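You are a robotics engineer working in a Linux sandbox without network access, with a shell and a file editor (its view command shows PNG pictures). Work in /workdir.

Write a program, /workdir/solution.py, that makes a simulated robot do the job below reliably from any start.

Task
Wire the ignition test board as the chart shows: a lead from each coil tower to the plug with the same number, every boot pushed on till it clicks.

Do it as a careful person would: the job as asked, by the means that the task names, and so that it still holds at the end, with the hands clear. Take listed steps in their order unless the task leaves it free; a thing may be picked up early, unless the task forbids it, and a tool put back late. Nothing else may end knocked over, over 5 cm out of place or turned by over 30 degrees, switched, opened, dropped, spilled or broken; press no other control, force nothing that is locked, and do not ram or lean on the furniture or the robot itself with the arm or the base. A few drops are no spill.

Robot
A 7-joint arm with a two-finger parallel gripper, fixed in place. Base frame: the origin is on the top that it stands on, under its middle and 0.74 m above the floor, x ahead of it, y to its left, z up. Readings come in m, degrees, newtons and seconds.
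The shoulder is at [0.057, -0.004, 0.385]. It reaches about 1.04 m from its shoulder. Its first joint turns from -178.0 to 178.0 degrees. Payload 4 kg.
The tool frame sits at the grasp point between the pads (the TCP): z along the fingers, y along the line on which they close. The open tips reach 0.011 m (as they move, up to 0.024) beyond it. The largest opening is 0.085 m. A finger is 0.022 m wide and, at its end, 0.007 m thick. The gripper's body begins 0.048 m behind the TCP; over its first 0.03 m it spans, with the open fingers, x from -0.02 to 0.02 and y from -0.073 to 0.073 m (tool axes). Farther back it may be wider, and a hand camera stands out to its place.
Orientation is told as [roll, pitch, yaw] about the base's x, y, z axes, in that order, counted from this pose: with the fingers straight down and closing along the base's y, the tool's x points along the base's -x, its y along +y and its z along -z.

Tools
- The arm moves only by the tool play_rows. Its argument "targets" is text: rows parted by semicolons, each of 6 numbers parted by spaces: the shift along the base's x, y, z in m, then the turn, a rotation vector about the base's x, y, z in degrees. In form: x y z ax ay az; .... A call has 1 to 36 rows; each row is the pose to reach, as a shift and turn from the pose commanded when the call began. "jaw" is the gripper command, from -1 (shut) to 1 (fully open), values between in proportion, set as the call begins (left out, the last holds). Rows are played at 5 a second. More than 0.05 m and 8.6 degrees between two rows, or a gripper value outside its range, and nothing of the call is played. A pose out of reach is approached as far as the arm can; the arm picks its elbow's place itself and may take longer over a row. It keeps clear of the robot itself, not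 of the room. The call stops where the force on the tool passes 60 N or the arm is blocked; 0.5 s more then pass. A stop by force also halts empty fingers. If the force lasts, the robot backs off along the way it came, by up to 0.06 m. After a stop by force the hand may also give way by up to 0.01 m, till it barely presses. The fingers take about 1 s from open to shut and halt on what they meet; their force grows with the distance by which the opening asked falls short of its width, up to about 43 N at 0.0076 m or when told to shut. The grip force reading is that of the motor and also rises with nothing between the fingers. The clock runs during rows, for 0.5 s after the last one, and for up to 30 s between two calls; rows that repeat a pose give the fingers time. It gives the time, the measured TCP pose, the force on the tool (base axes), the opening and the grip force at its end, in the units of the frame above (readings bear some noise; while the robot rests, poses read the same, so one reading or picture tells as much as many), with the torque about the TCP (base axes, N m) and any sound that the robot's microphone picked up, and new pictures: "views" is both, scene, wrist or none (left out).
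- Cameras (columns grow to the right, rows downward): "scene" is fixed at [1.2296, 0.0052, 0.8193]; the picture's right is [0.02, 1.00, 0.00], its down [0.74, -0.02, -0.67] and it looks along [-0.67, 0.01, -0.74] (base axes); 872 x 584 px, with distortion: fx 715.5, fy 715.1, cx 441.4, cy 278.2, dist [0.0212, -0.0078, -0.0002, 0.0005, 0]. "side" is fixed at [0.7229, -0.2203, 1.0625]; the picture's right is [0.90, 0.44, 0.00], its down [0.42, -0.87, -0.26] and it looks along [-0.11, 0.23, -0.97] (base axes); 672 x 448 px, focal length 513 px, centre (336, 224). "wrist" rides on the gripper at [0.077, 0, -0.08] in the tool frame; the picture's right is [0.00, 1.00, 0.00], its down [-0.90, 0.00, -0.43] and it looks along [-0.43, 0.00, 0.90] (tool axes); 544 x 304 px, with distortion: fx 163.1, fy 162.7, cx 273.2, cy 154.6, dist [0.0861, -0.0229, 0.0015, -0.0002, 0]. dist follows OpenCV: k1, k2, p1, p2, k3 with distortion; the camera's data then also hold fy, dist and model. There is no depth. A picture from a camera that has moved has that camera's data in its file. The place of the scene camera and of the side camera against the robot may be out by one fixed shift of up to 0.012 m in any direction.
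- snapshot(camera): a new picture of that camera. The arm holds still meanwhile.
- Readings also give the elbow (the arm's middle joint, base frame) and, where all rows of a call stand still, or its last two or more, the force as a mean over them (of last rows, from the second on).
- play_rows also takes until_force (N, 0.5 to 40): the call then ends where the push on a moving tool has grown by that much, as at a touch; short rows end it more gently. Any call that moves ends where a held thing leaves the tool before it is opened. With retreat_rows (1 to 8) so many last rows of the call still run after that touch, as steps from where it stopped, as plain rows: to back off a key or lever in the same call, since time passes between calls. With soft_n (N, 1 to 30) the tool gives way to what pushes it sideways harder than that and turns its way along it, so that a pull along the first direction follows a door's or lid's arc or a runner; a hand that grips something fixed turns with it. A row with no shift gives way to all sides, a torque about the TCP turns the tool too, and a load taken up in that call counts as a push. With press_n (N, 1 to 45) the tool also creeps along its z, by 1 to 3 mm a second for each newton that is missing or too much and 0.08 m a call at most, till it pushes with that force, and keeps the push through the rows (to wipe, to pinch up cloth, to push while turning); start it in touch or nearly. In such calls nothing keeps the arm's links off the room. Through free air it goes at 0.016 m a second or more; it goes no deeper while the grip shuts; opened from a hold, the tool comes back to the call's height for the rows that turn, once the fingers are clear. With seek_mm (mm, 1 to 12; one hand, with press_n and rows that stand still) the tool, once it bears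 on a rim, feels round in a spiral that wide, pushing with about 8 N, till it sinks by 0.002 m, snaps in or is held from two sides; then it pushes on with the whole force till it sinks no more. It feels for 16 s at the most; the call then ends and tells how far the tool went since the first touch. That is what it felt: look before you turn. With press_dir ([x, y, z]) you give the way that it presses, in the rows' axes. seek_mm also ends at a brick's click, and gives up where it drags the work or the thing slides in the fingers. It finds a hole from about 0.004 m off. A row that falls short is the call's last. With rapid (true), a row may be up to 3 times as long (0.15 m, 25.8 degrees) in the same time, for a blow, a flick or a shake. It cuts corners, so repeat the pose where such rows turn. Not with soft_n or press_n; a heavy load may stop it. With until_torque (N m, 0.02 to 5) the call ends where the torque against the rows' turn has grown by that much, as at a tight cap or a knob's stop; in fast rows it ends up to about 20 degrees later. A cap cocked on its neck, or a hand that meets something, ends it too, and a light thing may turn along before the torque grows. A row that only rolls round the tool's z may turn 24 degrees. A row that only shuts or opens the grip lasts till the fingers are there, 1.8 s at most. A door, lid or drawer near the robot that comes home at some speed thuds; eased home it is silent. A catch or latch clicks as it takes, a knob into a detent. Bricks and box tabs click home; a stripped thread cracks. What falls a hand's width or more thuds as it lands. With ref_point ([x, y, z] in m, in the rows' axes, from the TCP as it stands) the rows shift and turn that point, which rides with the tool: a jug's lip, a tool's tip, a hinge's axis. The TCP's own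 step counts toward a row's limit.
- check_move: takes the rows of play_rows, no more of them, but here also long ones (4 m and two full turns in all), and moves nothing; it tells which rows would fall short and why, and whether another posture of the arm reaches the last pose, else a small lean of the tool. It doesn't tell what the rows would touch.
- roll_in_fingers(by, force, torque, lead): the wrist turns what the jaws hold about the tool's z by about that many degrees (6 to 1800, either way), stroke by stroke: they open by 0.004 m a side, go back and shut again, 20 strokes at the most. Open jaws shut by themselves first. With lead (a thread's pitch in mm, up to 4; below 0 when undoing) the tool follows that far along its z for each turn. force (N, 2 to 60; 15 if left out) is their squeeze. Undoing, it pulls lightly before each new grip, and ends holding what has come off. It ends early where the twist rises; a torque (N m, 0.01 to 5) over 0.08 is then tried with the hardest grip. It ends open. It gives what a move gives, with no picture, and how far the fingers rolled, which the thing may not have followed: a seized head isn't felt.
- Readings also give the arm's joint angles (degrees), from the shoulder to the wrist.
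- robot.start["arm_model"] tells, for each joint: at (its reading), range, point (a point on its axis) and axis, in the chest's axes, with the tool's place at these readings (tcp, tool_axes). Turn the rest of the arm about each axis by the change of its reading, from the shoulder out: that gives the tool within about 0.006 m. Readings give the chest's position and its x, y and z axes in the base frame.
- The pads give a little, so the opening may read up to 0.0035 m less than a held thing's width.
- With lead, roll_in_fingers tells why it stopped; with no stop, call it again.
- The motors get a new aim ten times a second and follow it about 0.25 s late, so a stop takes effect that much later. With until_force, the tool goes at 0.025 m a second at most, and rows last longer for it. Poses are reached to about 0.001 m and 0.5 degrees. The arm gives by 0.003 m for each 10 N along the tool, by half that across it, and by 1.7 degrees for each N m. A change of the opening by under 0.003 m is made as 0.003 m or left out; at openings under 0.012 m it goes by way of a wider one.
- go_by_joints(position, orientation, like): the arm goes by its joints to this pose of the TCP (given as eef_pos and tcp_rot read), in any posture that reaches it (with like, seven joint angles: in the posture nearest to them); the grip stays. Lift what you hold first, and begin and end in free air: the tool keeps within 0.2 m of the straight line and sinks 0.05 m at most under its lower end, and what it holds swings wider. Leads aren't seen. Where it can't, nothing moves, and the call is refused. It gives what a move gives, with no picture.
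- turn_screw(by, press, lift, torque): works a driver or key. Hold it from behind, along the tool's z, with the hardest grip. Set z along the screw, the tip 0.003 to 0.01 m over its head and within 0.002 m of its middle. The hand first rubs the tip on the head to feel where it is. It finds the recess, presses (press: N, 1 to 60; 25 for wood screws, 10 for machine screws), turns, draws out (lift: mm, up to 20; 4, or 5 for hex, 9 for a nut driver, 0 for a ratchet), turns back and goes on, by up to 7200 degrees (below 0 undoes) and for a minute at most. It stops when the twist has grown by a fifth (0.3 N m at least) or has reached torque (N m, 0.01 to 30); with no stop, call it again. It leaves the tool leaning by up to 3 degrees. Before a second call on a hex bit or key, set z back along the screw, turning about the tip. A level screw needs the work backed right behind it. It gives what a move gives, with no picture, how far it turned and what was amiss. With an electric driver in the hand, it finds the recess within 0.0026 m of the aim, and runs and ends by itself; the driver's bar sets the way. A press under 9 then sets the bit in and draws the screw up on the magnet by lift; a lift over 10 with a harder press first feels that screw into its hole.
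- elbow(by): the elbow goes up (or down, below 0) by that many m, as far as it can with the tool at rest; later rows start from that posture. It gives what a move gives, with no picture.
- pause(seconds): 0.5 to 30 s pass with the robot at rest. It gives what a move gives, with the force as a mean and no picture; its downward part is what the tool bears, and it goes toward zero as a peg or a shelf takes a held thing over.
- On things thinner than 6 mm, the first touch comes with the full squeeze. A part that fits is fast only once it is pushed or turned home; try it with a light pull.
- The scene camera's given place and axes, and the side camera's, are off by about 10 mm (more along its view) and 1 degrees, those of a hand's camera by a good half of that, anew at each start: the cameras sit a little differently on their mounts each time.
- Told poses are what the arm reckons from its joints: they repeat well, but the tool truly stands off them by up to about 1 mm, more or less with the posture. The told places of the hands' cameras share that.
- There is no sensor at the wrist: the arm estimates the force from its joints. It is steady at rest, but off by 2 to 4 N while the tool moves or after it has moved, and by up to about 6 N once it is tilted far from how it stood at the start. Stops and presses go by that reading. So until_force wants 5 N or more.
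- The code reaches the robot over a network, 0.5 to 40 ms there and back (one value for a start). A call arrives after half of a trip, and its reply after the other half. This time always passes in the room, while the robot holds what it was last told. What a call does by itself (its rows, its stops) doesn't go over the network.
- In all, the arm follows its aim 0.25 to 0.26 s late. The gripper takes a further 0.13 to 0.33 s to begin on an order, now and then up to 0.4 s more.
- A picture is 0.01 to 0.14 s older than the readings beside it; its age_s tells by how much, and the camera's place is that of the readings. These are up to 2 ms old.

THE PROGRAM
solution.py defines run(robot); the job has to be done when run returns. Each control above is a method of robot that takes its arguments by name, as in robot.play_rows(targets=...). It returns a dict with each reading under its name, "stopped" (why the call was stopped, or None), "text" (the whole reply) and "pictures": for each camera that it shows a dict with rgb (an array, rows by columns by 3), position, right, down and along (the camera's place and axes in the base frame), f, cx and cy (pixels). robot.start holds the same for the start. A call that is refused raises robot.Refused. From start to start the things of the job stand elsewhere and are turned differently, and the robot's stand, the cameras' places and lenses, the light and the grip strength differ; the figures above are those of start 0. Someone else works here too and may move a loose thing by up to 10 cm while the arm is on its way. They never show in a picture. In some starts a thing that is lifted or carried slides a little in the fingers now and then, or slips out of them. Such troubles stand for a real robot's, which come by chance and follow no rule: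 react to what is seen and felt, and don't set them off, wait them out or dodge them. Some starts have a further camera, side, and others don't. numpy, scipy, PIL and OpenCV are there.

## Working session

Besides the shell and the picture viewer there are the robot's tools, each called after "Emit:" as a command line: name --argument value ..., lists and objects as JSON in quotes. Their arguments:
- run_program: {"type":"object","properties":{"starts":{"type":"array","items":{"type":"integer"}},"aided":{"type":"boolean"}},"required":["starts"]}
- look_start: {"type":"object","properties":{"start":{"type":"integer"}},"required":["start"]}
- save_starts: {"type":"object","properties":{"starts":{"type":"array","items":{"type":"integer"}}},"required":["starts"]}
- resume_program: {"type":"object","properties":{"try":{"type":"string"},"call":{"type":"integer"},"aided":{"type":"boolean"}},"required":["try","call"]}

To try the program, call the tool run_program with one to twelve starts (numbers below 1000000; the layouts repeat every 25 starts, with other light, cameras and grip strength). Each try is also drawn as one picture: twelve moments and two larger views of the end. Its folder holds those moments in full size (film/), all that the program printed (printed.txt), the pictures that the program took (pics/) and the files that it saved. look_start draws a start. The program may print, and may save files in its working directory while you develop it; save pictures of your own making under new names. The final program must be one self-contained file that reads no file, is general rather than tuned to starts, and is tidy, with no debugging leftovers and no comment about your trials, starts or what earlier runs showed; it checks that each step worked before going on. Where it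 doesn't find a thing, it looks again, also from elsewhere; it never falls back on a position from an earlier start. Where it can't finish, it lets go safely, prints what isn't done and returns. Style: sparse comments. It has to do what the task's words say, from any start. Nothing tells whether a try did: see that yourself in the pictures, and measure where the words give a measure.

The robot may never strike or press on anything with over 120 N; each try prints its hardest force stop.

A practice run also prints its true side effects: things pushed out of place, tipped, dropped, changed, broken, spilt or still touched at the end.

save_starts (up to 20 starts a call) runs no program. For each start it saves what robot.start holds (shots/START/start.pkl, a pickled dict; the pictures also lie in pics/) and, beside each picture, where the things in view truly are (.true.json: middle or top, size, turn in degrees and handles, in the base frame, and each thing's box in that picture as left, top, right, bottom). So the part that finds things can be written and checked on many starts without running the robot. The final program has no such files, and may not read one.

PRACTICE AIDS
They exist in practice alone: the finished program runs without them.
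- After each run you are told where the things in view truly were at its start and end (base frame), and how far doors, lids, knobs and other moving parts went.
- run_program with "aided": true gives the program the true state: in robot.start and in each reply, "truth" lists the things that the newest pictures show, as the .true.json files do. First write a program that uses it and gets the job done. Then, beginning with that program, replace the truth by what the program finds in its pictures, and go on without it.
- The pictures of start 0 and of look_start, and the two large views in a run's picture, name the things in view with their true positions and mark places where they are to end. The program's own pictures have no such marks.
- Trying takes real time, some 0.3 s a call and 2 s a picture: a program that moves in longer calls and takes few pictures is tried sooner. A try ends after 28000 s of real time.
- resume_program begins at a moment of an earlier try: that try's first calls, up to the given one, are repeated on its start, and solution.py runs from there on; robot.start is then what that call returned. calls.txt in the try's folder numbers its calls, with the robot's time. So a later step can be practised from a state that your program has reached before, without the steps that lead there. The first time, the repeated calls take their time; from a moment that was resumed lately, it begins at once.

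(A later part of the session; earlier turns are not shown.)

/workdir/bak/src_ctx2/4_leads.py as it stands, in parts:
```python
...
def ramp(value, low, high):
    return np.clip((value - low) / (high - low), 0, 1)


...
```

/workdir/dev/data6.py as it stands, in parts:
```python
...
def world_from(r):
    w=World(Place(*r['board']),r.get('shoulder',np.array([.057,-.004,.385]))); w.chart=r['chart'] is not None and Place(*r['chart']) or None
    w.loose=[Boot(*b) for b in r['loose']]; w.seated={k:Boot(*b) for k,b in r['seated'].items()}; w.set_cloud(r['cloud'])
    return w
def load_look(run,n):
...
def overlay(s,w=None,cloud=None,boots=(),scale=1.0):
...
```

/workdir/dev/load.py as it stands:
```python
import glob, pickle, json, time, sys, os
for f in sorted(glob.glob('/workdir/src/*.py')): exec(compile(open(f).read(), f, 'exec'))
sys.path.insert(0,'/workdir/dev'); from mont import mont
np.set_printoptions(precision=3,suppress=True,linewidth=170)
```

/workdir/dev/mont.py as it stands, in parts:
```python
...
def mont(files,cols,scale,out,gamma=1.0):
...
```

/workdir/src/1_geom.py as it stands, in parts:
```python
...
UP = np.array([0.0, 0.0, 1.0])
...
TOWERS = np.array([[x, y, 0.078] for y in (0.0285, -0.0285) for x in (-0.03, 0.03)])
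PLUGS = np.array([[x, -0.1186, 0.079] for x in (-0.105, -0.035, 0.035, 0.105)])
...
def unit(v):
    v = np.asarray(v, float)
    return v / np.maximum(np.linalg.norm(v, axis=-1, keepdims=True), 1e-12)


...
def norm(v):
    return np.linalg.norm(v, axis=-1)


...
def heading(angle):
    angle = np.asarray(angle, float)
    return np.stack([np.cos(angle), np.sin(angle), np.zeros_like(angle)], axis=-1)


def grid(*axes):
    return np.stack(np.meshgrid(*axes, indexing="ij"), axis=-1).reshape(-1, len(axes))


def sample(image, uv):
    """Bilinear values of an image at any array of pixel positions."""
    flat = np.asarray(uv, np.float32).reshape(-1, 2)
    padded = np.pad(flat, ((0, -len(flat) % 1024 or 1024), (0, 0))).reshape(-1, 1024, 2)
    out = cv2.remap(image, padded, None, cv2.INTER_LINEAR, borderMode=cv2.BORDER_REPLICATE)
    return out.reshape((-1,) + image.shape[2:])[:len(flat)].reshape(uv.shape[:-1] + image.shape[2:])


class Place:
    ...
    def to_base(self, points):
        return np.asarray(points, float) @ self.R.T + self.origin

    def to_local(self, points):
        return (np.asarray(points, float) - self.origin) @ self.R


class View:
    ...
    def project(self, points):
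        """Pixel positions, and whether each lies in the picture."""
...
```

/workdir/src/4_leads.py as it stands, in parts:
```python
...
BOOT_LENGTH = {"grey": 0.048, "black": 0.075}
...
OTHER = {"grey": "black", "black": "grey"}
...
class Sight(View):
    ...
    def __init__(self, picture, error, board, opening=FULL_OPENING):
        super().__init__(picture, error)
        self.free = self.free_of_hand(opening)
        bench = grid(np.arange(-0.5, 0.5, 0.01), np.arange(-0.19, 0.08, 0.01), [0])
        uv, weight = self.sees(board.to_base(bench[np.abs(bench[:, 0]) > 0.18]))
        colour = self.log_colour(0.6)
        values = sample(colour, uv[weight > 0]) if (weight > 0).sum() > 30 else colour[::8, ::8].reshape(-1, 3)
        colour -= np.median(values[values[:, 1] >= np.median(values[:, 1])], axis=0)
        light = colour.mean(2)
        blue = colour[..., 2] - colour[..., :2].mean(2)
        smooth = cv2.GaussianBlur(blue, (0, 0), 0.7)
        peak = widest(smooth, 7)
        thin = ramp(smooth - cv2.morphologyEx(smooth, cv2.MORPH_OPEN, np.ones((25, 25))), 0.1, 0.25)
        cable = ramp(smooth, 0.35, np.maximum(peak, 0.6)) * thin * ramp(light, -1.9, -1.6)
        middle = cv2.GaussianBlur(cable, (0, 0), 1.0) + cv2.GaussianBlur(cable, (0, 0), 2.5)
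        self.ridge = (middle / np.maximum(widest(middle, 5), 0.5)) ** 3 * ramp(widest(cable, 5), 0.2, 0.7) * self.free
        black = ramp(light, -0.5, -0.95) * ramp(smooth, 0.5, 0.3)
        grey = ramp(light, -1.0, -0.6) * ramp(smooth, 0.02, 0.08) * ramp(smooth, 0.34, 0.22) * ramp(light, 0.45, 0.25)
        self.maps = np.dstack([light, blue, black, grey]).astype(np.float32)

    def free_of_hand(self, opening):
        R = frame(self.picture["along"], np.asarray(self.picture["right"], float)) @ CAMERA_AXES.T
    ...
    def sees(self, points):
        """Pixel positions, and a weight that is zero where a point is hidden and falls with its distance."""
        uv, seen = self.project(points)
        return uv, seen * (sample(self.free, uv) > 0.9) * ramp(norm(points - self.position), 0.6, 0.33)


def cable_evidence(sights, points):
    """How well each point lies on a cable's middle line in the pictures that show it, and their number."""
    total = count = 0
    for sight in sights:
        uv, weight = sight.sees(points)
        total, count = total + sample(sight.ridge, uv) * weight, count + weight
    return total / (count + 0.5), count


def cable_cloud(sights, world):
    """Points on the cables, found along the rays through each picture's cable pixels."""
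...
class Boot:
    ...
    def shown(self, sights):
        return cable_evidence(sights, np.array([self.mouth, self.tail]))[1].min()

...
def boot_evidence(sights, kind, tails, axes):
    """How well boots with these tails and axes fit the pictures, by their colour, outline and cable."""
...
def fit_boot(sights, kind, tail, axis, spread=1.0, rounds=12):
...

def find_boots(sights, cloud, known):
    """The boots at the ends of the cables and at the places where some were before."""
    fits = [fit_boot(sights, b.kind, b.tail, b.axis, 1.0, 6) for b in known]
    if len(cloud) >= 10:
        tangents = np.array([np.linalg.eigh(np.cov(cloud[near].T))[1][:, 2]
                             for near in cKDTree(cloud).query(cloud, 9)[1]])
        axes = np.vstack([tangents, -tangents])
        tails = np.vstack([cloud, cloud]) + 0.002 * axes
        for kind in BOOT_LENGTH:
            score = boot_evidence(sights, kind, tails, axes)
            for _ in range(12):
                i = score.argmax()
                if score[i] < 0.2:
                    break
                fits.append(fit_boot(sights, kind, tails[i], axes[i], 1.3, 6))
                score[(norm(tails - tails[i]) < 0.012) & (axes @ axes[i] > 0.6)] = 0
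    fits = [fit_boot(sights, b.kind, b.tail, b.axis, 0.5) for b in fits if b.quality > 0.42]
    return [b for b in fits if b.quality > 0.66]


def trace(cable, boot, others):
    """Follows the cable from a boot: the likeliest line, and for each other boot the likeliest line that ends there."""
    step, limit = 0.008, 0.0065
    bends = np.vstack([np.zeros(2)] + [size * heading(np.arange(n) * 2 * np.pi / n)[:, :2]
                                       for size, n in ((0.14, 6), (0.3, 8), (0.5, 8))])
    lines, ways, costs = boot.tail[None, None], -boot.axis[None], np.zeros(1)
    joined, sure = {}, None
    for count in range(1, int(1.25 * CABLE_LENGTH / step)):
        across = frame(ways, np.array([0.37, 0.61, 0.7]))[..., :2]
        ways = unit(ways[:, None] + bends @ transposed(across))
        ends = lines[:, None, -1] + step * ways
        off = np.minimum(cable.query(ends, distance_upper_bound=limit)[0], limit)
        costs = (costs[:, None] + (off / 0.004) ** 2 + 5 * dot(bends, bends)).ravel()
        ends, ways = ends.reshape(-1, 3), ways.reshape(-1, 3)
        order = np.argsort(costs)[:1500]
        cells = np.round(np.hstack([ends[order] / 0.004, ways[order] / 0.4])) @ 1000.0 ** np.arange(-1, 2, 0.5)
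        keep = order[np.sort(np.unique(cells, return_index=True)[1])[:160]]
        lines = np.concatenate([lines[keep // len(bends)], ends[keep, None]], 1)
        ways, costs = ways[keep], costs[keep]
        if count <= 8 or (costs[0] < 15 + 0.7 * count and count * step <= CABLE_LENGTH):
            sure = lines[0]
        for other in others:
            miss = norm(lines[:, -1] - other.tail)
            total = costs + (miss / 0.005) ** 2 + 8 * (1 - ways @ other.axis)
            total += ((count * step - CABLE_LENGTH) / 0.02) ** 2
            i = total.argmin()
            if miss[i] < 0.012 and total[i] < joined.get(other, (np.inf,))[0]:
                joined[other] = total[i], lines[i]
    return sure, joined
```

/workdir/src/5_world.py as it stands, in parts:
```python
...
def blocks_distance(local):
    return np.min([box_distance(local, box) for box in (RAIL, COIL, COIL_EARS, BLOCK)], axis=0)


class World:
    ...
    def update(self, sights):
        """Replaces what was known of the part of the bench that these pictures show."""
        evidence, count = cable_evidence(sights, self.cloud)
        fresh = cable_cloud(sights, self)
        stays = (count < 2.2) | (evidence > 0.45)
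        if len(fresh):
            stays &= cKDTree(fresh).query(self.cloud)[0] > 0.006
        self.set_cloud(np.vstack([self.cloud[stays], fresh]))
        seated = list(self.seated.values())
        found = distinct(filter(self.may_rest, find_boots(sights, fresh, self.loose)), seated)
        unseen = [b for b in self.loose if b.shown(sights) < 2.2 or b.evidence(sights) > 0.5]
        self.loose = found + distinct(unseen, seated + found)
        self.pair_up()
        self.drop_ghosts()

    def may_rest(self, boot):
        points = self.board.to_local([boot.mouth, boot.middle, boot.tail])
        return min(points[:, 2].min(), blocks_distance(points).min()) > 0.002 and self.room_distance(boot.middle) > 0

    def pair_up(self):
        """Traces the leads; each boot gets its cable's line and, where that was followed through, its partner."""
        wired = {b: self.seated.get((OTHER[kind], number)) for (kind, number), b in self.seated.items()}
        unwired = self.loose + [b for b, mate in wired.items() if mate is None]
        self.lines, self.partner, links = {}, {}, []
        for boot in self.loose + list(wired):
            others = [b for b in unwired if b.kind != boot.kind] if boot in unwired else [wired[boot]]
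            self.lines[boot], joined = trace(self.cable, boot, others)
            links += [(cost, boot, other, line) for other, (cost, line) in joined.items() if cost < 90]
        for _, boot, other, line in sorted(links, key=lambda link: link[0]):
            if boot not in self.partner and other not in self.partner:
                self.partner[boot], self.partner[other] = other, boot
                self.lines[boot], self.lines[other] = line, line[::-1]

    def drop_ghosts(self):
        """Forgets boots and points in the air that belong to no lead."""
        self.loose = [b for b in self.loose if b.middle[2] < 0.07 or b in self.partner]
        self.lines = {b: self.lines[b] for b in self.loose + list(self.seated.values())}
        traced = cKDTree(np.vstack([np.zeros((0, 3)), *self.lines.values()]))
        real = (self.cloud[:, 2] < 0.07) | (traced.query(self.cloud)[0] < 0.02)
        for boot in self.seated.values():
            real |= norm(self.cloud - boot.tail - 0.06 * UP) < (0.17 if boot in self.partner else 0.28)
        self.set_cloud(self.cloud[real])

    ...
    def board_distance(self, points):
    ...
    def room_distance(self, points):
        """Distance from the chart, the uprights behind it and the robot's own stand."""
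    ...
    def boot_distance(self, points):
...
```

View /workdir/view/a.png

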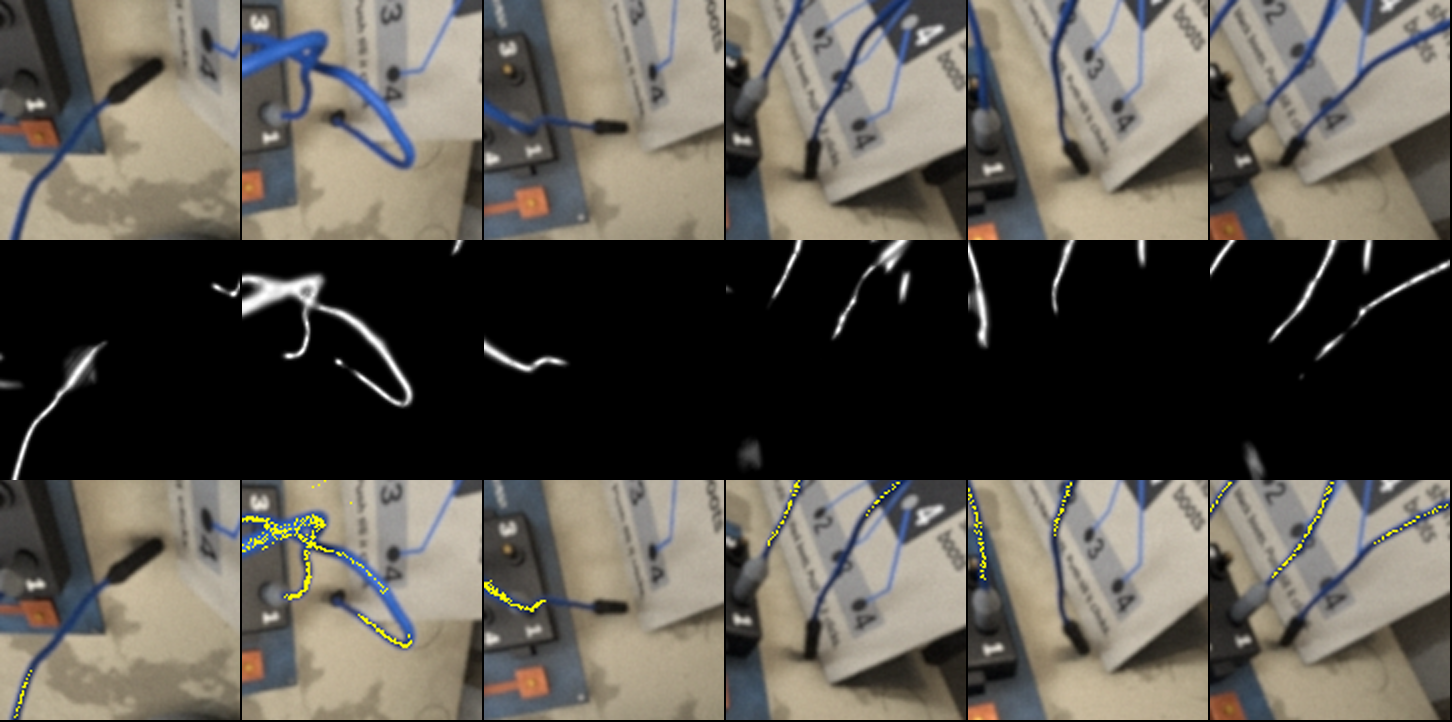

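```bash
cd /workdir; cat > /tmp/t.py <<'E'
exec(open('/workdir/dev/data6.py').read())
run=sys.argv[1]; n=int(sys.argv[2])
L=load_look(run,n); b=L['board']; w=world_from(L['before'])
t=[np.array(x['centre']) for x in L['truth'] if x['name'].startswith('long') and x['tilt']<85 and abs(x['centre'][2]-.084)>.003][0]
for s in L['sights'][2:6]:
    u=s.project(t)[0].astype(int)
    print('boot',s.rgb[u[1],u[0]],s.maps[u[1],u[0],:2])
    out=[]
    for z in (.05,.07,.09,.11,.13):
        u=s.project(t+z*UP)[0].astype(int); P=s.maps[u[1]-6:u[1]+7,u[0]-9:u[0]+10]; i=np.unravel_index(P[...,1].argmax(),P.shape[:2])
        out.append(f"{s.rgb[u[1]-6+i[0],u[0]-9+i[1]]} l{P[i][0]:.2f} b{P[i][1]:.2f}")
    print('  ',' | '.join(out))
s=L['sights'][4]
mont([s.rgb,np.uint8(np.dstack([np.clip(s.maps[...,1],0,1)]*3)*255),L['sights'][0].rgb,np.uint8(np.dstack([np.clip(L['sights'][0].maps[...,1],0,1)]*3)*255)],2,1,'/workdir/view/a.png')
E
python3 /tmp/t.py 028_start2 10; ls -d runs/*/ | wc -l; ls runs/028_*/look*.pkl runs/017_*/look*.pkl runs/015_*/look*.pkl | wc -l
```

```text
boot [30 28 25] [-1.456  0.046]
   [45 50 67] l-0.90 b0.41 | [45 50 67] l-0.90 b0.41 | [45 50 67] l-0.90 b0.41 | [60 62 73] l-0.74 b0.30 | [108 104 106] l-0.35 b0.17
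boot [18 15 13] [-1.842  0.049]
   [62 66 85] l-0.62 b0.39 | [111 121 147] l-0.17 b0.37 | [130 137 158] l-0.06 b0.32 | [130 139 171] l-0.02 b0.37 | [ 73  97 154] l-0.40 b0.72
boot [26 24 21] [-1.577  0.035]
   [101  97  97] l-0.45 b0.14 | [146 142 141] l-0.09 b0.15 | [52 50 51] l-0.93 b0.16 | [150 148 151] l-0.04 b0.18 | [77 79 92] l-0.54 b0.30
boot [22 20 18] [-1.639  0.072]
   [48 58 92] l-0.64 b0.61 | [36 50 88] l-0.83 b0.76 | [45 55 88] l-0.69 b0.61 | [41 51 85] l-0.71 b0.63 | [49 58 96] l-0.60 b0.62
65
630
```

View /workdir/view/a.png

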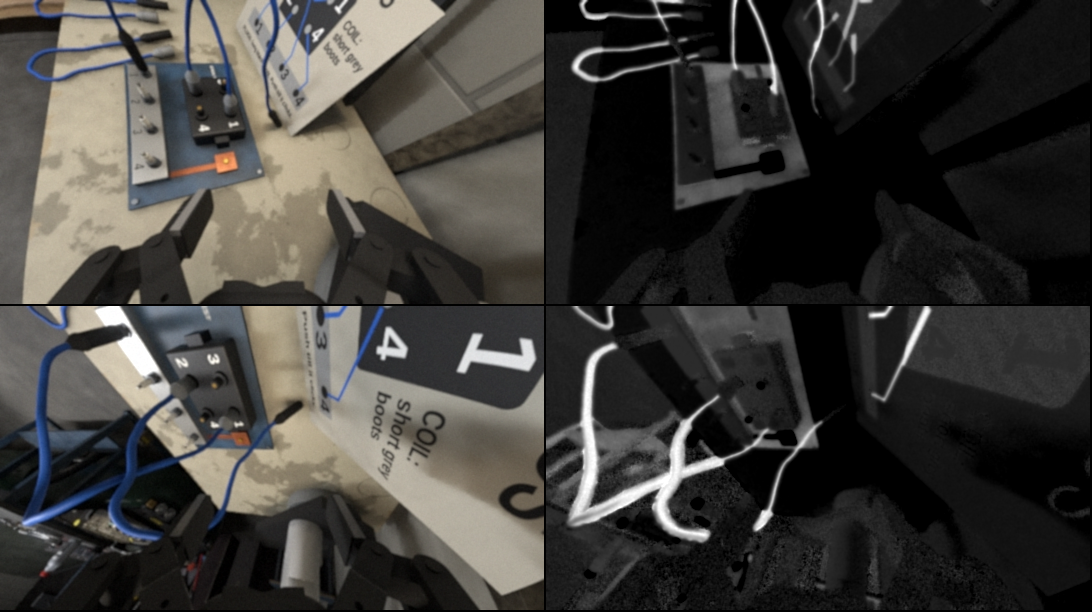

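```bash
cd /workdir; cat > dev/cloud.py <<'E'
exec(open('/workdir/dev/data6.py').read())
# cloud.py RUN LOOK...: three projections of the cloud with traced lines
def proj(w,truth=()):
    b=w.board; ims=[]
    for (i,j),(u0,v0) in (((0,1),(.25,.25)),((0,2),(.25,.42)),((1,2),(.25,.42))):
        im=np.full((460,500,3),255,'uint8'); f=lambda p:(int((p[i]+u0)*1000),int((v0-p[j])*1000))
        for p in b.to_local(w.cloud): cv2.circle(im,f(p),1,(150,190,255),-1)
        for p in np.vstack([TOWERS,PLUGS]): cv2.circle(im,f(p),5,(200,160,0),1)
        for k,(x,l) in enumerate(w.lines.items()):
            c=[(255,0,255),(0,0,0),(0,140,0),(255,100,0),(255,0,0),(0,0,255),(0,160,160),(120,60,0)][k%8]
            cv2.line(im,f(b.to_local(x.tail)),f(b.to_local(x.mouth)),(0,0,0) if x.kind=='black' else (150,150,150),9)
            if x.kind=='grey' or x not in w.partner: cv2.polylines(im,[np.int32([f(p) for p in b.to_local(l)])],False,c,1 if x in w.partner else 2)
        for x in truth:
            if x['name'].startswith('long'): cv2.circle(im,f(b.to_local(x['centre'])),14,(255,0,255),1)
        ims.append(im)
    return ims
if __name__=='__main__':
    ims=[]
    for a in sys.argv[2:]:
        run,n=(a.split(':') if ':' in a else (sys.argv[1],a))
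        L=load_look(run,int(n)); w=world_from(L['after']); w.pair_up(); ims+=proj(w,L['truth'])
    mont(ims,3,0.85,'/workdir/view/a.png')
E
python3 dev/cloud.py 028_start2 10 14 25
```

```text
(no output)
```

View /workdir/view/a.png

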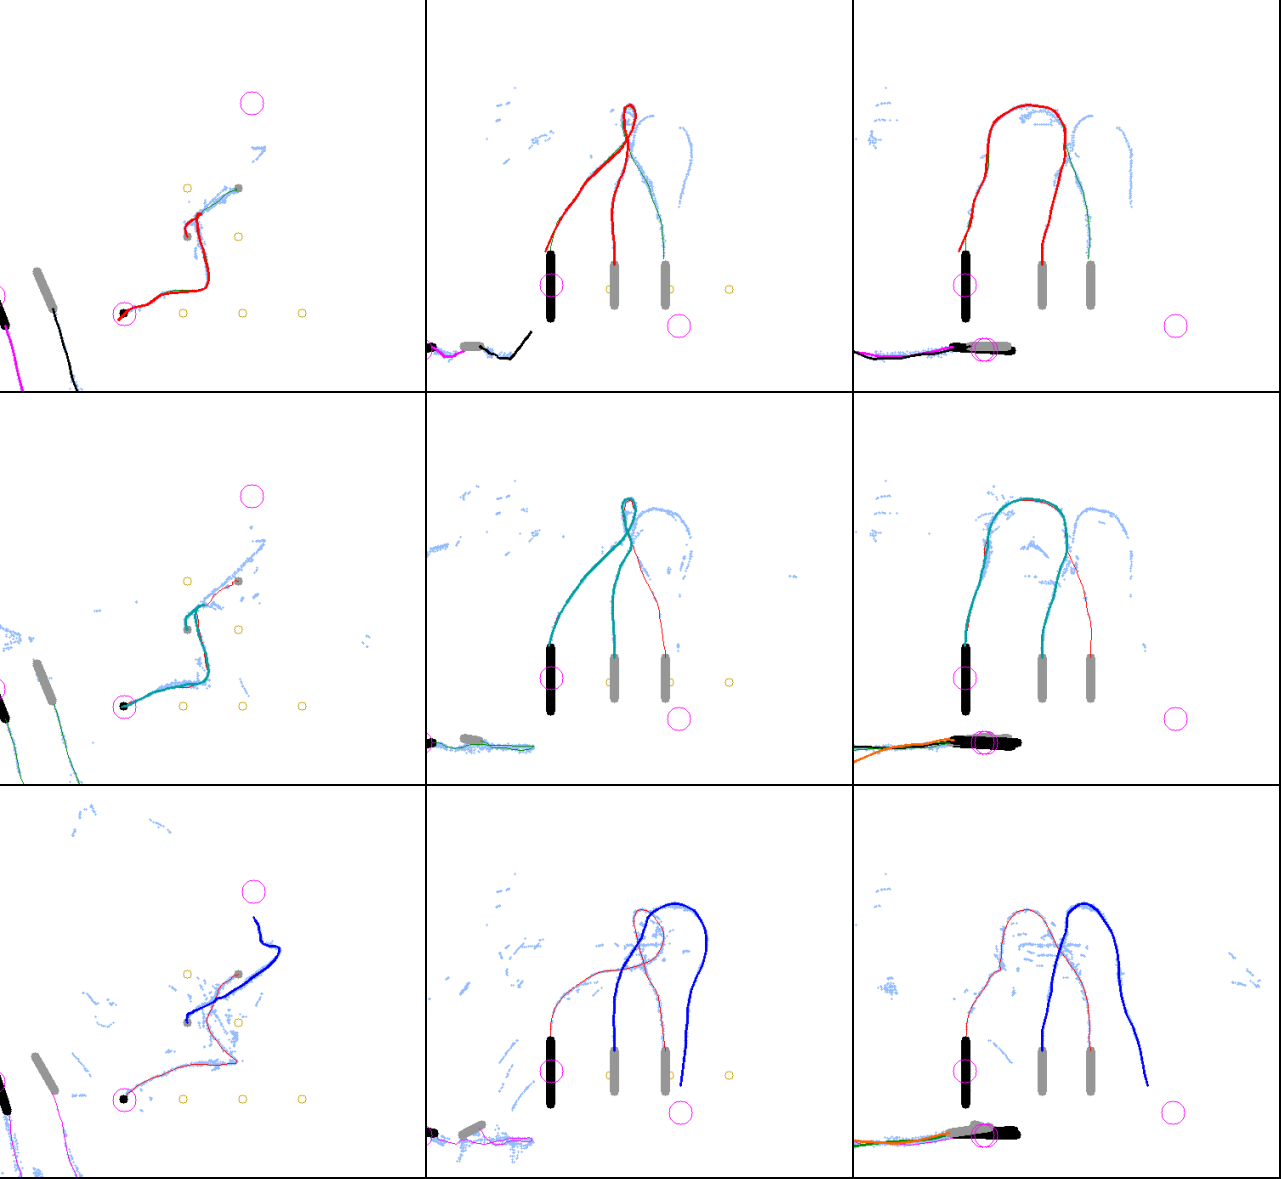

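```bash
cd /workdir; python3 - <<'E'
import re
p='src/5_world.py'; s=open(p).read()
old=s[s.index("    def may_rest(self, boot):"):s.index("    def drop_ghosts(self):")]
new='''    def may_rest(self, boot):
        points = self.board.to_local([boot.mouth, boot.middle, boot.tail])
        room = np.minimum(points[:, 2], blocks_distance(points))
        return np.all(room > [-0.008, 0.002, 0.002]) and self.room_distance(boot.middle) > -0.005

    def pair_up(self):
        """Traces the leads; each boot gets its cable's line and, where that was followed through, its partner."""
        mates = {b: self.seated.get((OTHER[kind], number)) for (kind, number), b in self.seated.items()}
        self.lines, self.partner = {}, {}
        self.link(self.cable, {b: [mate] for b, mate in mates.items() if mate})
        taken = cKDTree(np.vstack([np.zeros((0, 3)), *(self.lines[b] for b in self.partner)]))
        unwired = self.loose + [b for b, mate in mates.items() if not mate]
        self.link(cKDTree(self.cloud[taken.query(self.cloud)[0] > 0.007]),
                  {b: [other for other in unwired if other.kind != b.kind] for b in unwired})

    def link(self, cable, candidates):
        links = []
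        for boot, others in candidates.items():
            self.lines[boot], joined = trace(cable, boot, others)
            links += [(cost, boot, other, line) for other, (cost, line) in joined.items() if cost < 90]
        for _, boot, other, line in sorted(links, key=lambda link: link[0]):
            if boot not in self.partner and other not in self.partner:
                self.partner[boot], self.partner[other] = other, boot
                self.lines[boot], self.lines[other] = line, line[::-1]

'''
s=s.replace(old,new); open(p,'w').write(s)
E
cat dev/load.py; python3 dev/cloud.py 028_start2 10 14 17
cat > /tmp/t.py <<'E'
exec(open('/workdir/dev/data6.py').read())
run=sys.argv[1]
for n in map(int,sys.argv[2:]):
    L=load_look(run,n); b=L['board']; w=world_from(L['before']); w.update(L['sights'])
    print(n,[(x.kind,(b.to_local(x.middle)*100).round().tolist(),round(x.quality,2),'S' if w.partner.get(x) in w.seated.values() else '') for x in w.loose if abs(b.to_local(x.middle)[0])<.18])
E
python3 /tmp/t.py 028_start2 10 12 24 25 26 28; python3 /tmp/t.py 028_start19 24 25
```

```text
import glob, pickle, json, time, sys, os
for f in sorted(glob.glob('/workdir/src/*.py')): exec(compile(open(f).read(), f, 'exec'))
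sys.path.insert(0,'/workdir/dev'); from mont import mont
np.set_printoptions(precision=3,suppress=True,linewidth=170)
10 []
12 []
24 []
25 []
26 []
28 []
24 [('black', [-0.0, 10.0, 3.0], np.float64(0.88), 'S')]
25 [('black', [-0.0, 10.0, 4.0], np.float64(1.01), 'S')]
```

View /workdir/view/a.png

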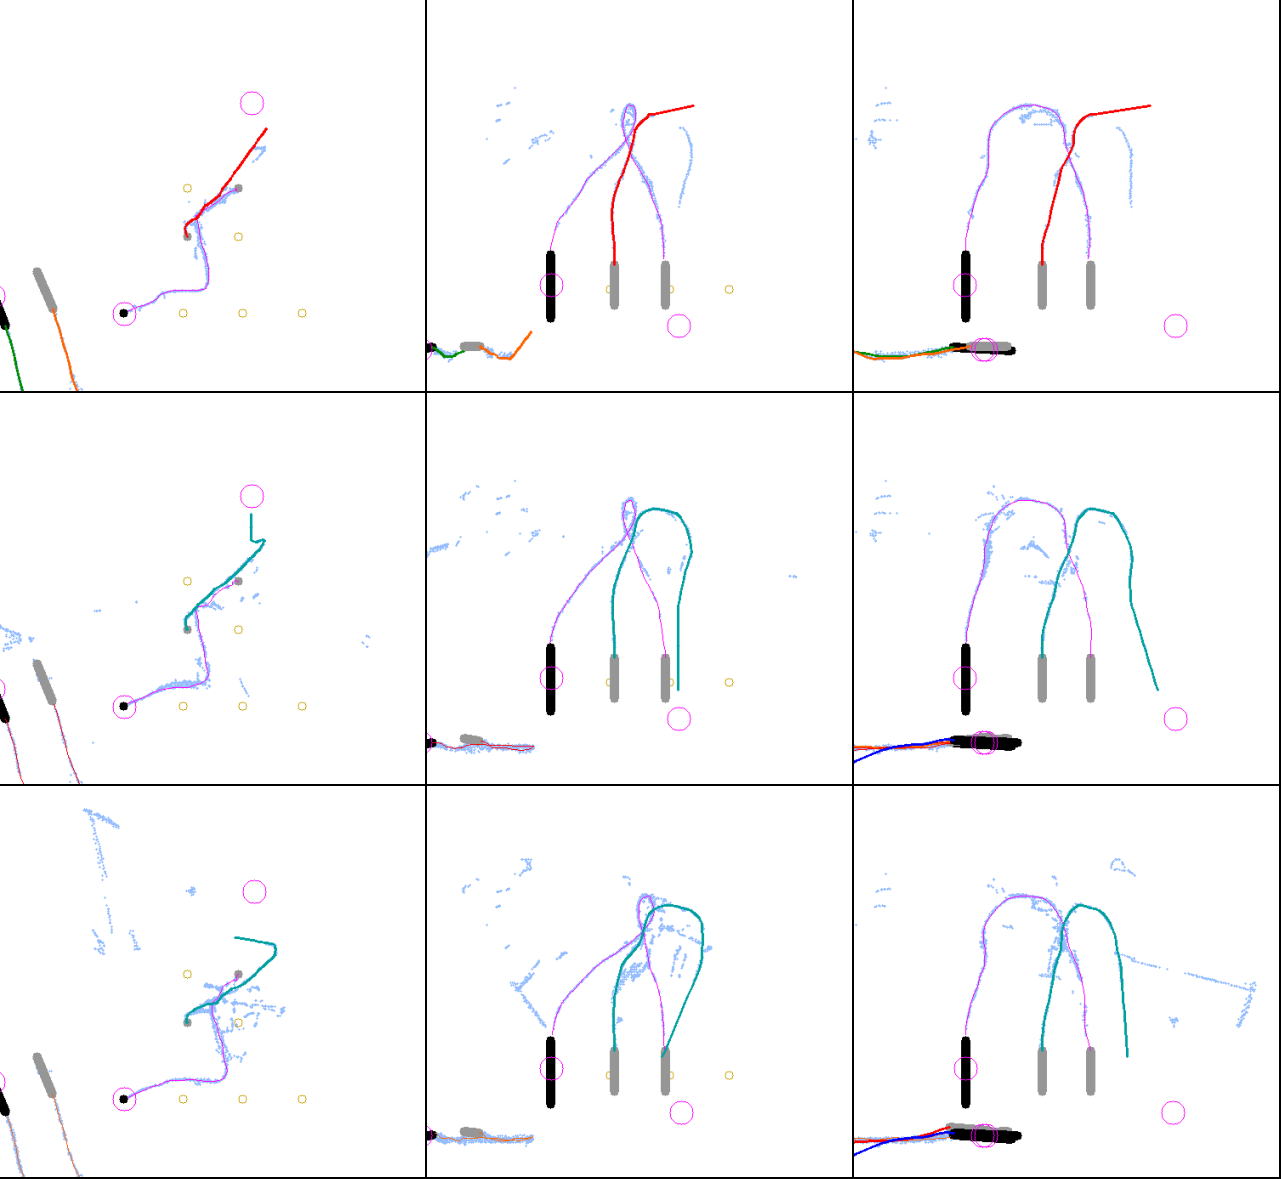

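```bash
cd /workdir; cat > /tmp/t.py <<'E'
exec(open('/workdir/dev/data6.py').read())
run=sys.argv[1]
for n in map(int,sys.argv[2:]):
    L=load_look(run,n); b=L['board']; w=world_from(L['before'])
    T=[x for x in L['truth'] if x['name'].startswith('long') and x['tilt']<85 and abs(x['centre'][2]-.084)>.003]
    fresh=cable_cloud(L['sights'],w)
    for x in T:
        t=np.array(x['centre']); f=max((fit_boot(L['sights'],'black',t+.037*a,-a) for a in unit(np.array([[0,0,1],[.5,0,1],[-.5,0,1],[0,.5,1],[0,-.5,1]]))),key=lambda f:f.quality)
        print(n,'true',b.to_local(t),x['tilt'],'fit',b.to_local(f.middle),round(f.quality,2),w.may_rest(f),'cloud to tail',np.sort(norm(fresh-f.tail))[:1],'count',cable_evidence(L['sights'],t[None])[1],np.round([norm(s.position-t) for s in L['sights']],2))
    if n==25:
        ims=[]
        for s in L['sights']:
            uv,wt=s.sees(t+.04*UP); u=uv.astype(int); x=np.clip(u[0]-60,0,544-120); y=np.clip(u[1]-60,0,304-120)
            big=lambda im:cv2.resize(im[y:y+120,x:x+120],None,fx=2,fy=2,interpolation=cv2.INTER_CUBIC)
            ims.append(np.vstack([big(overlay(s,cloud=fresh)),big(np.uint8(np.dstack([s.ridge]*3)*255))]))
        mont(ims,6,1,'/workdir/view/a.png')
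E
python3 /tmp/t.py 028_start2 10 12 14 24 25 26 28 31
```

```text
10 true [0.047 0.129 0.037] 31 fit [0.045 0.129 0.036] 0.89 True cloud to tail [0.099] count [3.888] [0.33 0.47 0.47 0.41 0.4  0.47]
12 true [0.047 0.129 0.037] 31 fit [0.043 0.126 0.044] 0.53 True cloud to tail [0.138] count [2.609] [0.48 0.39 0.51 0.48 0.54 0.5 ]
14 true [0.047 0.129 0.037] 31 fit [0.046 0.123 0.047] 0.21 True cloud to tail [0.16] count [1.609] [0.39 0.34 0.49 0.38 0.43 0.49]
24 true [0.049 0.125 0.036] 35 fit [0.048 0.124 0.04 ] 0.75 True cloud to tail [0.116] count [2.638] [0.53 0.47 0.57 0.51 0.39 0.42]
25 true [0.049 0.125 0.036] 35 fit [0.049 0.126 0.035] 0.99 True cloud to tail [0.034] count [5.905] [0.32 0.29 0.33 0.36 0.29 0.26]
26 true [0.049 0.125 0.036] 35 fit [0.047 0.124 0.039] 0.86 True cloud to tail [0.053] count [2.477] [0.42 0.53 0.45 0.41 0.3  0.45]
28 true [0.049 0.125 0.036] 35 fit [0.048 0.126 0.036] 0.87 True cloud to tail [0.031] count [5.529] [0.24 0.34 0.4  0.33 0.38 0.29]
31 true [0.038 0.078 0.039] 12 fit [0.038 0.078 0.037] 0.83 True cloud to tail [0.002] count [5.994] [0.3  0.33 0.21 0.33 0.25 0.31]
```

View /workdir/view/a.png

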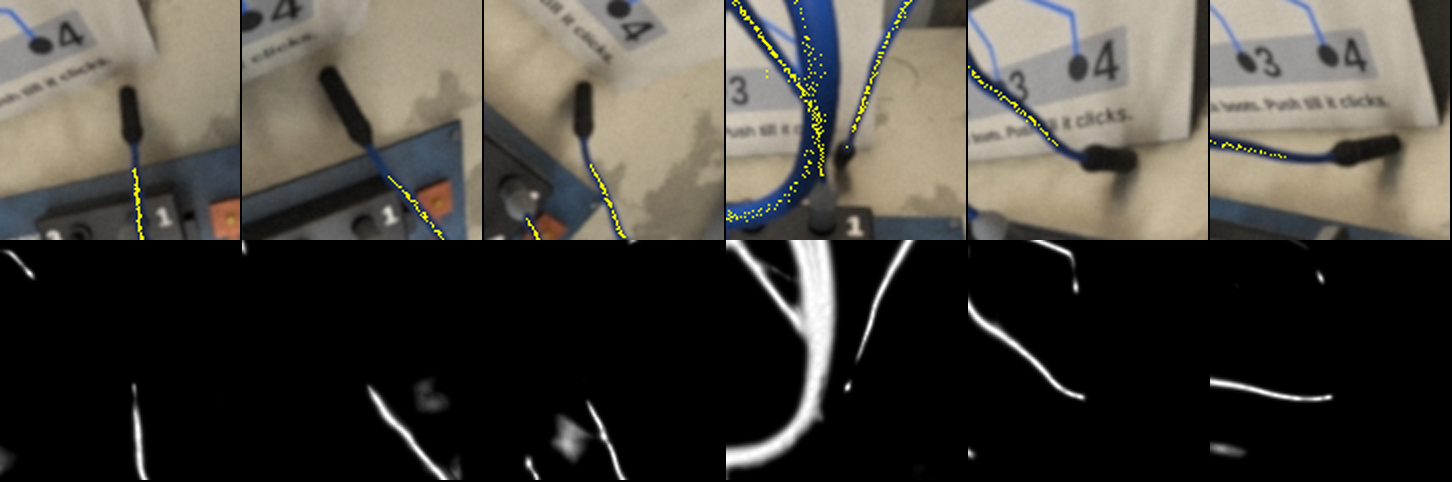

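```bash
cd /workdir; python3 - <<'E'
p='src/4_leads.py'; s=open(p).read()
s=s.replace('''        self.maps = np.dstack([light, blue, black, grey]).astype(np.float32)
''','''        self.maps = np.dstack([light, blue, black, grey]).astype(np.float32)
        self.blots = black * ramp(cv2.morphologyEx(light, cv2.MORPH_BLACKHAT, np.ones((21, 21))), 0.2, 0.6)
''')
s=s.replace('''def cable_evidence(sights, points):
    """How well each point lies on a cable's middle line in the pictures that show it, and their number."""
    total = count = 0
    for sight in sights:
        uv, weight = sight.sees(points)
        total, count = total + sample(sight.ridge, uv) * weight, count + weight
    return total / (count + 0.5), count
''','''def agreement(sights, maps, points):
    """The mean of some maps at each point, over the pictures that show it, and their number."""
    total = count = 0
    for sight, image in zip(sights, maps):
        uv, weight = sight.sees(points)
        total, count = total + sample(image, uv) * weight, count + weight
    return total / (count + 0.5), count


def cable_evidence(sights, points):
    return agreement(sights, [sight.ridge for sight in sights], points)
''')
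old=s[s.index("def find_boots("):s.index("def trace(")]
new='''def cable_ends(cloud):
    """Tails and axes that a boot on these cables could have."""
    tangents = np.array([np.linalg.eigh(np.cov(cloud[near].T))[1][:, 2] for near in cKDTree(cloud).query(cloud, 9)[1]])
    axes = np.vstack([tangents, -tangents])
    return np.vstack([cloud, cloud]) + 0.002 * axes, axes


def dark_places(sights, world):
    """Tails and axes that a black boot could have, about the points that are dark from all sides."""
    points = world.board.to_base(grid(*(np.arange(low, high, 0.008)
                                        for low, high in ((-0.4, 0.4), (-0.24, 0.26), (0.012, 0.11)))))
    darkness, count = agreement(sights, [sight.blots for sight in sights], points)
    best = np.argsort(-darkness * (count > 2.2))[:min(600, np.sum((darkness > 0.55) & (count > 2.2)))]
    points = points[best]
    points = points[(world.board_distance(points) > 0.004) & (world.boot_distance(points) > 0.004)][:120]
    axes = np.vstack([np.sin(tilt) * heading(np.arange(n) * 2 * np.pi / n) - np.cos(tilt) * UP
                      for tilt, n in ((0, 1), (0.45, 6), (0.9, 11), (1.35, 14))])
    return (points[:, None] - BOOT_LENGTH["black"] / 2 * axes).reshape(-1, 3), np.tile(axes, (len(points), 1))


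def find_boots(sights, cloud, world):
    """The boots at the ends of the cables, at dark places and at the places where some were before."""
    fits = [fit_boot(sights, b.kind, b.tail, b.axis, 1.0, 6) for b in world.loose]
    seeds = [("black", *dark_places(sights, world), 4)]
    if len(cloud) >= 10:
        seeds += [(kind, *cable_ends(cloud), 12) for kind in BOOT_LENGTH]
    for kind, tails, axes, count in seeds:
        score = boot_evidence(sights, kind, tails, axes)
        for _ in range(count):
            if score.max(initial=0) < 0.2:
                break
            i = score.argmax()
            fits.append(fit_boot(sights, kind, tails[i], axes[i], 1.3, 6))
            score[(norm(tails - tails[i]) < 0.012) & (axes @ axes[i] > 0.6)] = 0
    fits = [fit_boot(sights, b.kind, b.tail, b.axis, 0.5) for b in fits if b.quality > 0.42]
    return [b for b in fits if b.quality > 0.66]


'''
s=s.replace(old,new); open(p,'w').write(s)
p='src/5_world.py'; s=open(p).read()
s=s.replace("find_boots(sights, fresh, self.loose)","find_boots(sights, fresh, self)"); open(p,'w').write(s)
E
cat > dev/relook.py <<'E'
exec(open('/workdir/dev/data6.py').read())
# relook.py RUN...: redo each logged look with the present code; list misses and false boots, old vs new
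def judge(boots,L,w):
    T=[('black' if x['name'].startswith('long') else 'grey',np.array(x['centre'])) for x in L['truth'] if 'boot' in x['name']]
    T=[t for t in T if all(norm(t[1]-b.middle)>.012 for b in w.seated.values())]
    cm=lambda p:(L['board'].to_local(p)*100).round().astype(int).tolist()
    miss=[(k[0],cm(c)) for k,c in T if cable_evidence(L['sights'],c[None])[1][0]>3 and not any(b.kind==k and norm(b.middle-c)<.012 for b in boots)]
    false=[(b.kind[0],cm(b.middle),round(float(b.quality),2)) for b in boots if b.shown(L['sights'])>2.2 and not any(b.kind==k and norm(b.middle-c)<.015 for k,c in T)]
    return miss,false
tot=np.zeros(5)
for run in sys.argv[1:]:
    for f in sorted(glob.glob(f'/workdir/runs/{run}/look*.pkl')):
        n=int(f[-6:-4]); L=load_look(run,n); w=world_from(L['before']); t=time.process_time(); w.update(L['sights']); t=time.process_time()-t
        old=judge(world_from(L['after']).loose,L,w); new=judge(w.loose,L,w)
        tot+=[len(old[0]),len(old[1]),len(new[0]),len(new[1]),t]
        if any(old) or any(new): print(run,n,'OLD miss',old[0],'false',old[1],'| NEW miss',new[0],'false',new[1],flush=True)
print('old miss/false, new miss/false, cpu',tot)
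E
export OMP_NUM_THREADS=1
(python3 dev/relook.py 028_start2 028_start14 028_start15 028_start16 > /tmp/r1.txt 2>&1 &) ; python3 dev/relook.py 028_start19 028_start17 028_start18 028_start7 > /tmp/r2.txt 2>&1; sleep 45; cat /tmp/r1.txt /tmp/r2.txt | cut -c1-220
```

```text
028_start2 2 OLD miss [] false [] | NEW miss [] false [('b', [8, 2, 2], 0.71), ('b', [9, 3, 4], 0.68)]
028_start2 3 OLD miss [('b', [21, -7, 4])] false [] | NEW miss [] false [('b', [25, 8, 3], 0.7)]
028_start2 6 OLD miss [] false [] | NEW miss [] false [('b', [9, 19, 2], 0.68)]
028_start2 10 OLD miss [('b', [5, 13, 4])] false [] | NEW miss [] false []
028_start2 13 OLD miss [] false [] | NEW miss [] false [('b', [9, -3, 5], 0.66)]
028_start2 14 OLD miss [] false [] | NEW miss [] false [('b', [5, 1, 6], 0.67)]
028_start2 18 OLD miss [('b', [5, 13, 4])] false [] | NEW miss [] false []
028_start2 19 OLD miss [] false [] | NEW miss [] false [('b', [10, -4, 5], 0.67)]
028_start2 21 OLD miss [('b', [5, 13, 4])] false [] | NEW miss [] false []
028_start2 22 OLD miss [] false [] | NEW miss [] false [('b', [8, -2, 5], 0.75)]
028_start2 25 OLD miss [('b', [5, 13, 4])] false [] | NEW miss [] false []
028_start2 28 OLD miss [('b', [5, 13, 4])] false [] | NEW miss [] false []
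028_start2 29 OLD miss [('b', [4, 8, 4])] false [] | NEW miss [] false []
028_start2 31 OLD miss [('b', [4, 8, 4])] false [] | NEW miss [] false []
028_start2 33 OLD miss [] false [] | NEW miss [] false [('b', [17, -2, 2], 0.72)]
028_start2 38 OLD miss [] false [] | NEW miss [] false [('b', [9, -1, 3], 0.74)]
028_start2 39 OLD miss [] false [] | NEW miss [] false [('b', [10, 0, 3], 0.71), ('b', [9, -5, 4], 0.69)]
028_start2 43 OLD miss [] false [] | NEW miss [] false [('b', [1, -12, 7], 0.75)]
028_start2 45 OLD miss [] false [] | NEW miss [] false [('b', [8, 1, 5], 0.74)]
028_start14 2 OLD miss [] false [] | NEW miss [] false [('b', [-38, 15, 6], 0.85)]
028_start14 3 OLD miss [('g', [-31, 5, 1])] false [] | NEW miss [('g', [-31, 5, 1])] false []
028_start14 4 OLD miss [] false [] | NEW miss [] false [('g', [-13, -13, 3], 0.68)]
028_start14 13 OLD miss [] false [] | NEW miss [] false [('b', [1, 1, 6], 0.8)]
028_start14 16 OLD miss [] false [] | NEW miss [] false [('b', [-8, -2, 3], 0.67)]
028_start14 17 OLD miss [] false [] | NEW miss [] false [('b', [12, -9, 5], 0.66)]
028_start14 19 OLD miss [] false [] | NEW miss [] false [('b', [-33, 17, 6], 0.71)]
028_start14 20 OLD miss [] false [] | NEW miss [] false [('b', [-30, 15, 1], 0.68)]
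028_start14 22 OLD miss [] false [] | NEW miss [] false [('b', [-14, 11, 2], 0.71)]
028_start15 1 OLD miss [] false [] | NEW miss [] false [('b', [-10, -3, 4], 0.67)]
028_start15 2 OLD miss [] false [] | NEW miss [] false [('b', [-25, 12, 4], 0.72)]
028_start15 13 OLD miss [] false [] | NEW miss [] false [('b', [-9, 2, 4], 0.71)]
028_start15 14 OLD miss [] false [] | NEW miss [] false [('b', [8, -2, 3], 0.74)]
028_start15 15 OLD miss [] false [] | NEW miss [] false [('b', [4, -9, 6], 0.76)]
028_start15 17 OLD miss [] false [] | NEW miss [] false [('b', [-13, 5, 3], 0.83)]
028_start16 2 OLD miss [] false [] | NEW miss [] false [('b', [40, 15, 6], 0.77)]
028_start16 3 OLD miss [] false [] | NEW miss [] false [('b', [10, 1, 3], 0.78)]
028_start16 15 OLD miss [] false [] | NEW miss [] false [('b', [8, 3, 4], 0.67)]
028_start16 16 OLD miss [] false [] | NEW miss [] false [('b', [39, 15, 6], 0.67)]
028_start16 17 OLD miss [] false [] | NEW miss [] false [('b', [8, 2, 2], 0.66)]
028_start16 23 OLD miss [] false [] | NEW miss [] false [('b', [7, -5, 7], 0.75), ('b', [12, -3, 6], 0.72)]
old miss/false, new miss/false, cpu [  9.      0.      1.     35.    329.154]
028_start19 2 OLD miss [] false [] | NEW miss [('b', [-41, -11, 1])] false [('b', [-41, 14, 5], 0.84), ('b', [-39, -8, 2], 0.8)]
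028_start19 12 OLD miss [] false [] | NEW miss [] false [('b', [-4, 0, 7], 0.7), ('b', [-5, -4, 7], 0.68), ('b', [-1, -2, 6], 0.68)]
028_start19 16 OLD miss [] false [] | NEW miss [] false [('b', [-8, 2, 2], 0.7), ('b', [-8, -2, 3], 0.67)]
028_start19 19 OLD miss [] false [] | NEW miss [] false [('b', [10, 0, 4], 0.77), ('b', [9, -3, 4], 0.72)]
028_start19 20 OLD miss [] false [] | NEW miss [] false [('b', [12, -11, 6], 0.68)]
028_start19 23 OLD miss [] false [] | NEW miss [] false [('b', [-28, 13, 3], 0.7), ('b', [-16, -13, 2], 0.68)]
028_start19 24 OLD miss [('b', [0, 10, 4])] false [] | NEW miss [] false []
028_start19 25 OLD miss [('b', [0, 10, 4])] false [] | NEW miss [] false []
028_start19 26 OLD miss [('b', [0, 10, 4])] false [] | NEW miss [] false []
028_start19 28 OLD miss [('b', [0, 10, 4])] false [] | NEW miss [] false []
028_start19 29 OLD miss [] false [] | NEW miss [] false [('b', [-8, 2, 3], 0.69)]
028_start19 30 OLD miss [] false [('g', [-18, 13, 4], 0.75)] | NEW miss [] false [('g', [-18, 13, 4], 0.75), ('b', [-33, 15, 6], 0.74), ('b', [-8, 2, 4], 0.72), ('b', [-8, -3, 4], 0.71)]
028_start19 31 OLD miss [] false [('g', [-7, 13, 3], 0.69), ('g', [-18, 13, 4], 0.68), ('g', [-10, 13, 5], 0.67)] | NEW miss [] false [('b', [-8, 2, 3], 0.71), ('g', [-7, 13, 3], 0.69), ('g', [-18, 13, 4], 0.68), ('g', [
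028_start19 33 OLD miss [] false [] | NEW miss [] false [('b', [-4, 3, 6], 0.71)]
028_start17 2 OLD miss [] false [] | NEW miss [] false [('b', [-35, 21, 6], 0.84)]
028_start17 4 OLD miss [] false [] | NEW miss [] false [('b', [1, -2, 6], 0.71)]
028_start17 6 OLD miss [] false [] | NEW miss [] false [('b', [-27, 17, 4], 0.75), ('b', [-28, 15, 3], 0.69), ('b', [-14, 1, 5], 0.67)]
028_start17 12 OLD miss [] false [] | NEW miss [] false [('b', [1, 2, 6], 0.73), ('b', [-38, 16, 6], 0.71)]
028_start17 15 OLD miss [] false [] | NEW miss [] false [('b', [-7, 6, 2], 0.69)]
028_start17 17 OLD miss [] false [] | NEW miss [] false [('b', [8, -2, 2], 0.69)]
028_start17 19 OLD miss [] false [] | NEW miss [] false [('b', [-8, 2, 2], 0.67)]
028_start17 22 OLD miss [] false [] | NEW miss [] false [('b', [-31, 20, 6], 0.81)]
028_start17 23 OLD miss [] false [] | NEW miss [] false [('g', [-9, -14, 4], 0.69), ('g', [-3, -14, 5], 0.66)]
028_start18 3 OLD miss [] false [] | NEW miss [] false [('b', [-5, 6, 4], 0.7)]
028_start18 5 OLD miss [] false [('b', [20, 2, 3], 0.75)] | NEW miss [] false [('b', [20, 2, 3], 0.75)]
028_start18 6 OLD miss [] false [] | NEW miss [] false [('b', [-32, 20, 2], 0.67)]
028_start18 16 OLD miss [] false [('g', [0, -1, 22], 0.7)] | NEW miss [] false []
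028_start18 25 OLD miss [] false [] | NEW miss [] false [('b', [-8, 2, 3], 0.67)]
028_start7 3 OLD miss [('b', [22, 1, 4])] false [] | NEW miss [] false []
028_start7 13 OLD miss [] false [] | NEW miss [] false [('b', [-24, 8, 3], 0.81)]
028_start7 15 OLD miss [] false [] | NEW miss [] false [('b', [9, -2, 3], 0.69)]
028_start7 22 OLD miss [] false [] | NEW miss [] false [('b', [10, 2, 4], 0.74)]
028_start7 23 OLD miss [] false [('b', [20, -3, 2], 0.72)] | NEW miss [] false [('b', [20, -3, 2], 0.72), ('b', [9, -1, 3], 0.69)]
028_start7 27 OLD miss [('b', [19, -10, 3])] false [] | NEW miss [] false []
028_start7 28 OLD miss [('b', [19, -10, 3])] false [] | NEW miss [] false []
028_start7 29 OLD miss [] false [] | NEW miss [] false [('b', [8, 2, 3], 0.67)]
old miss/false, new miss/false, cpu [  7.      7.      1.     45.    303.226]
```

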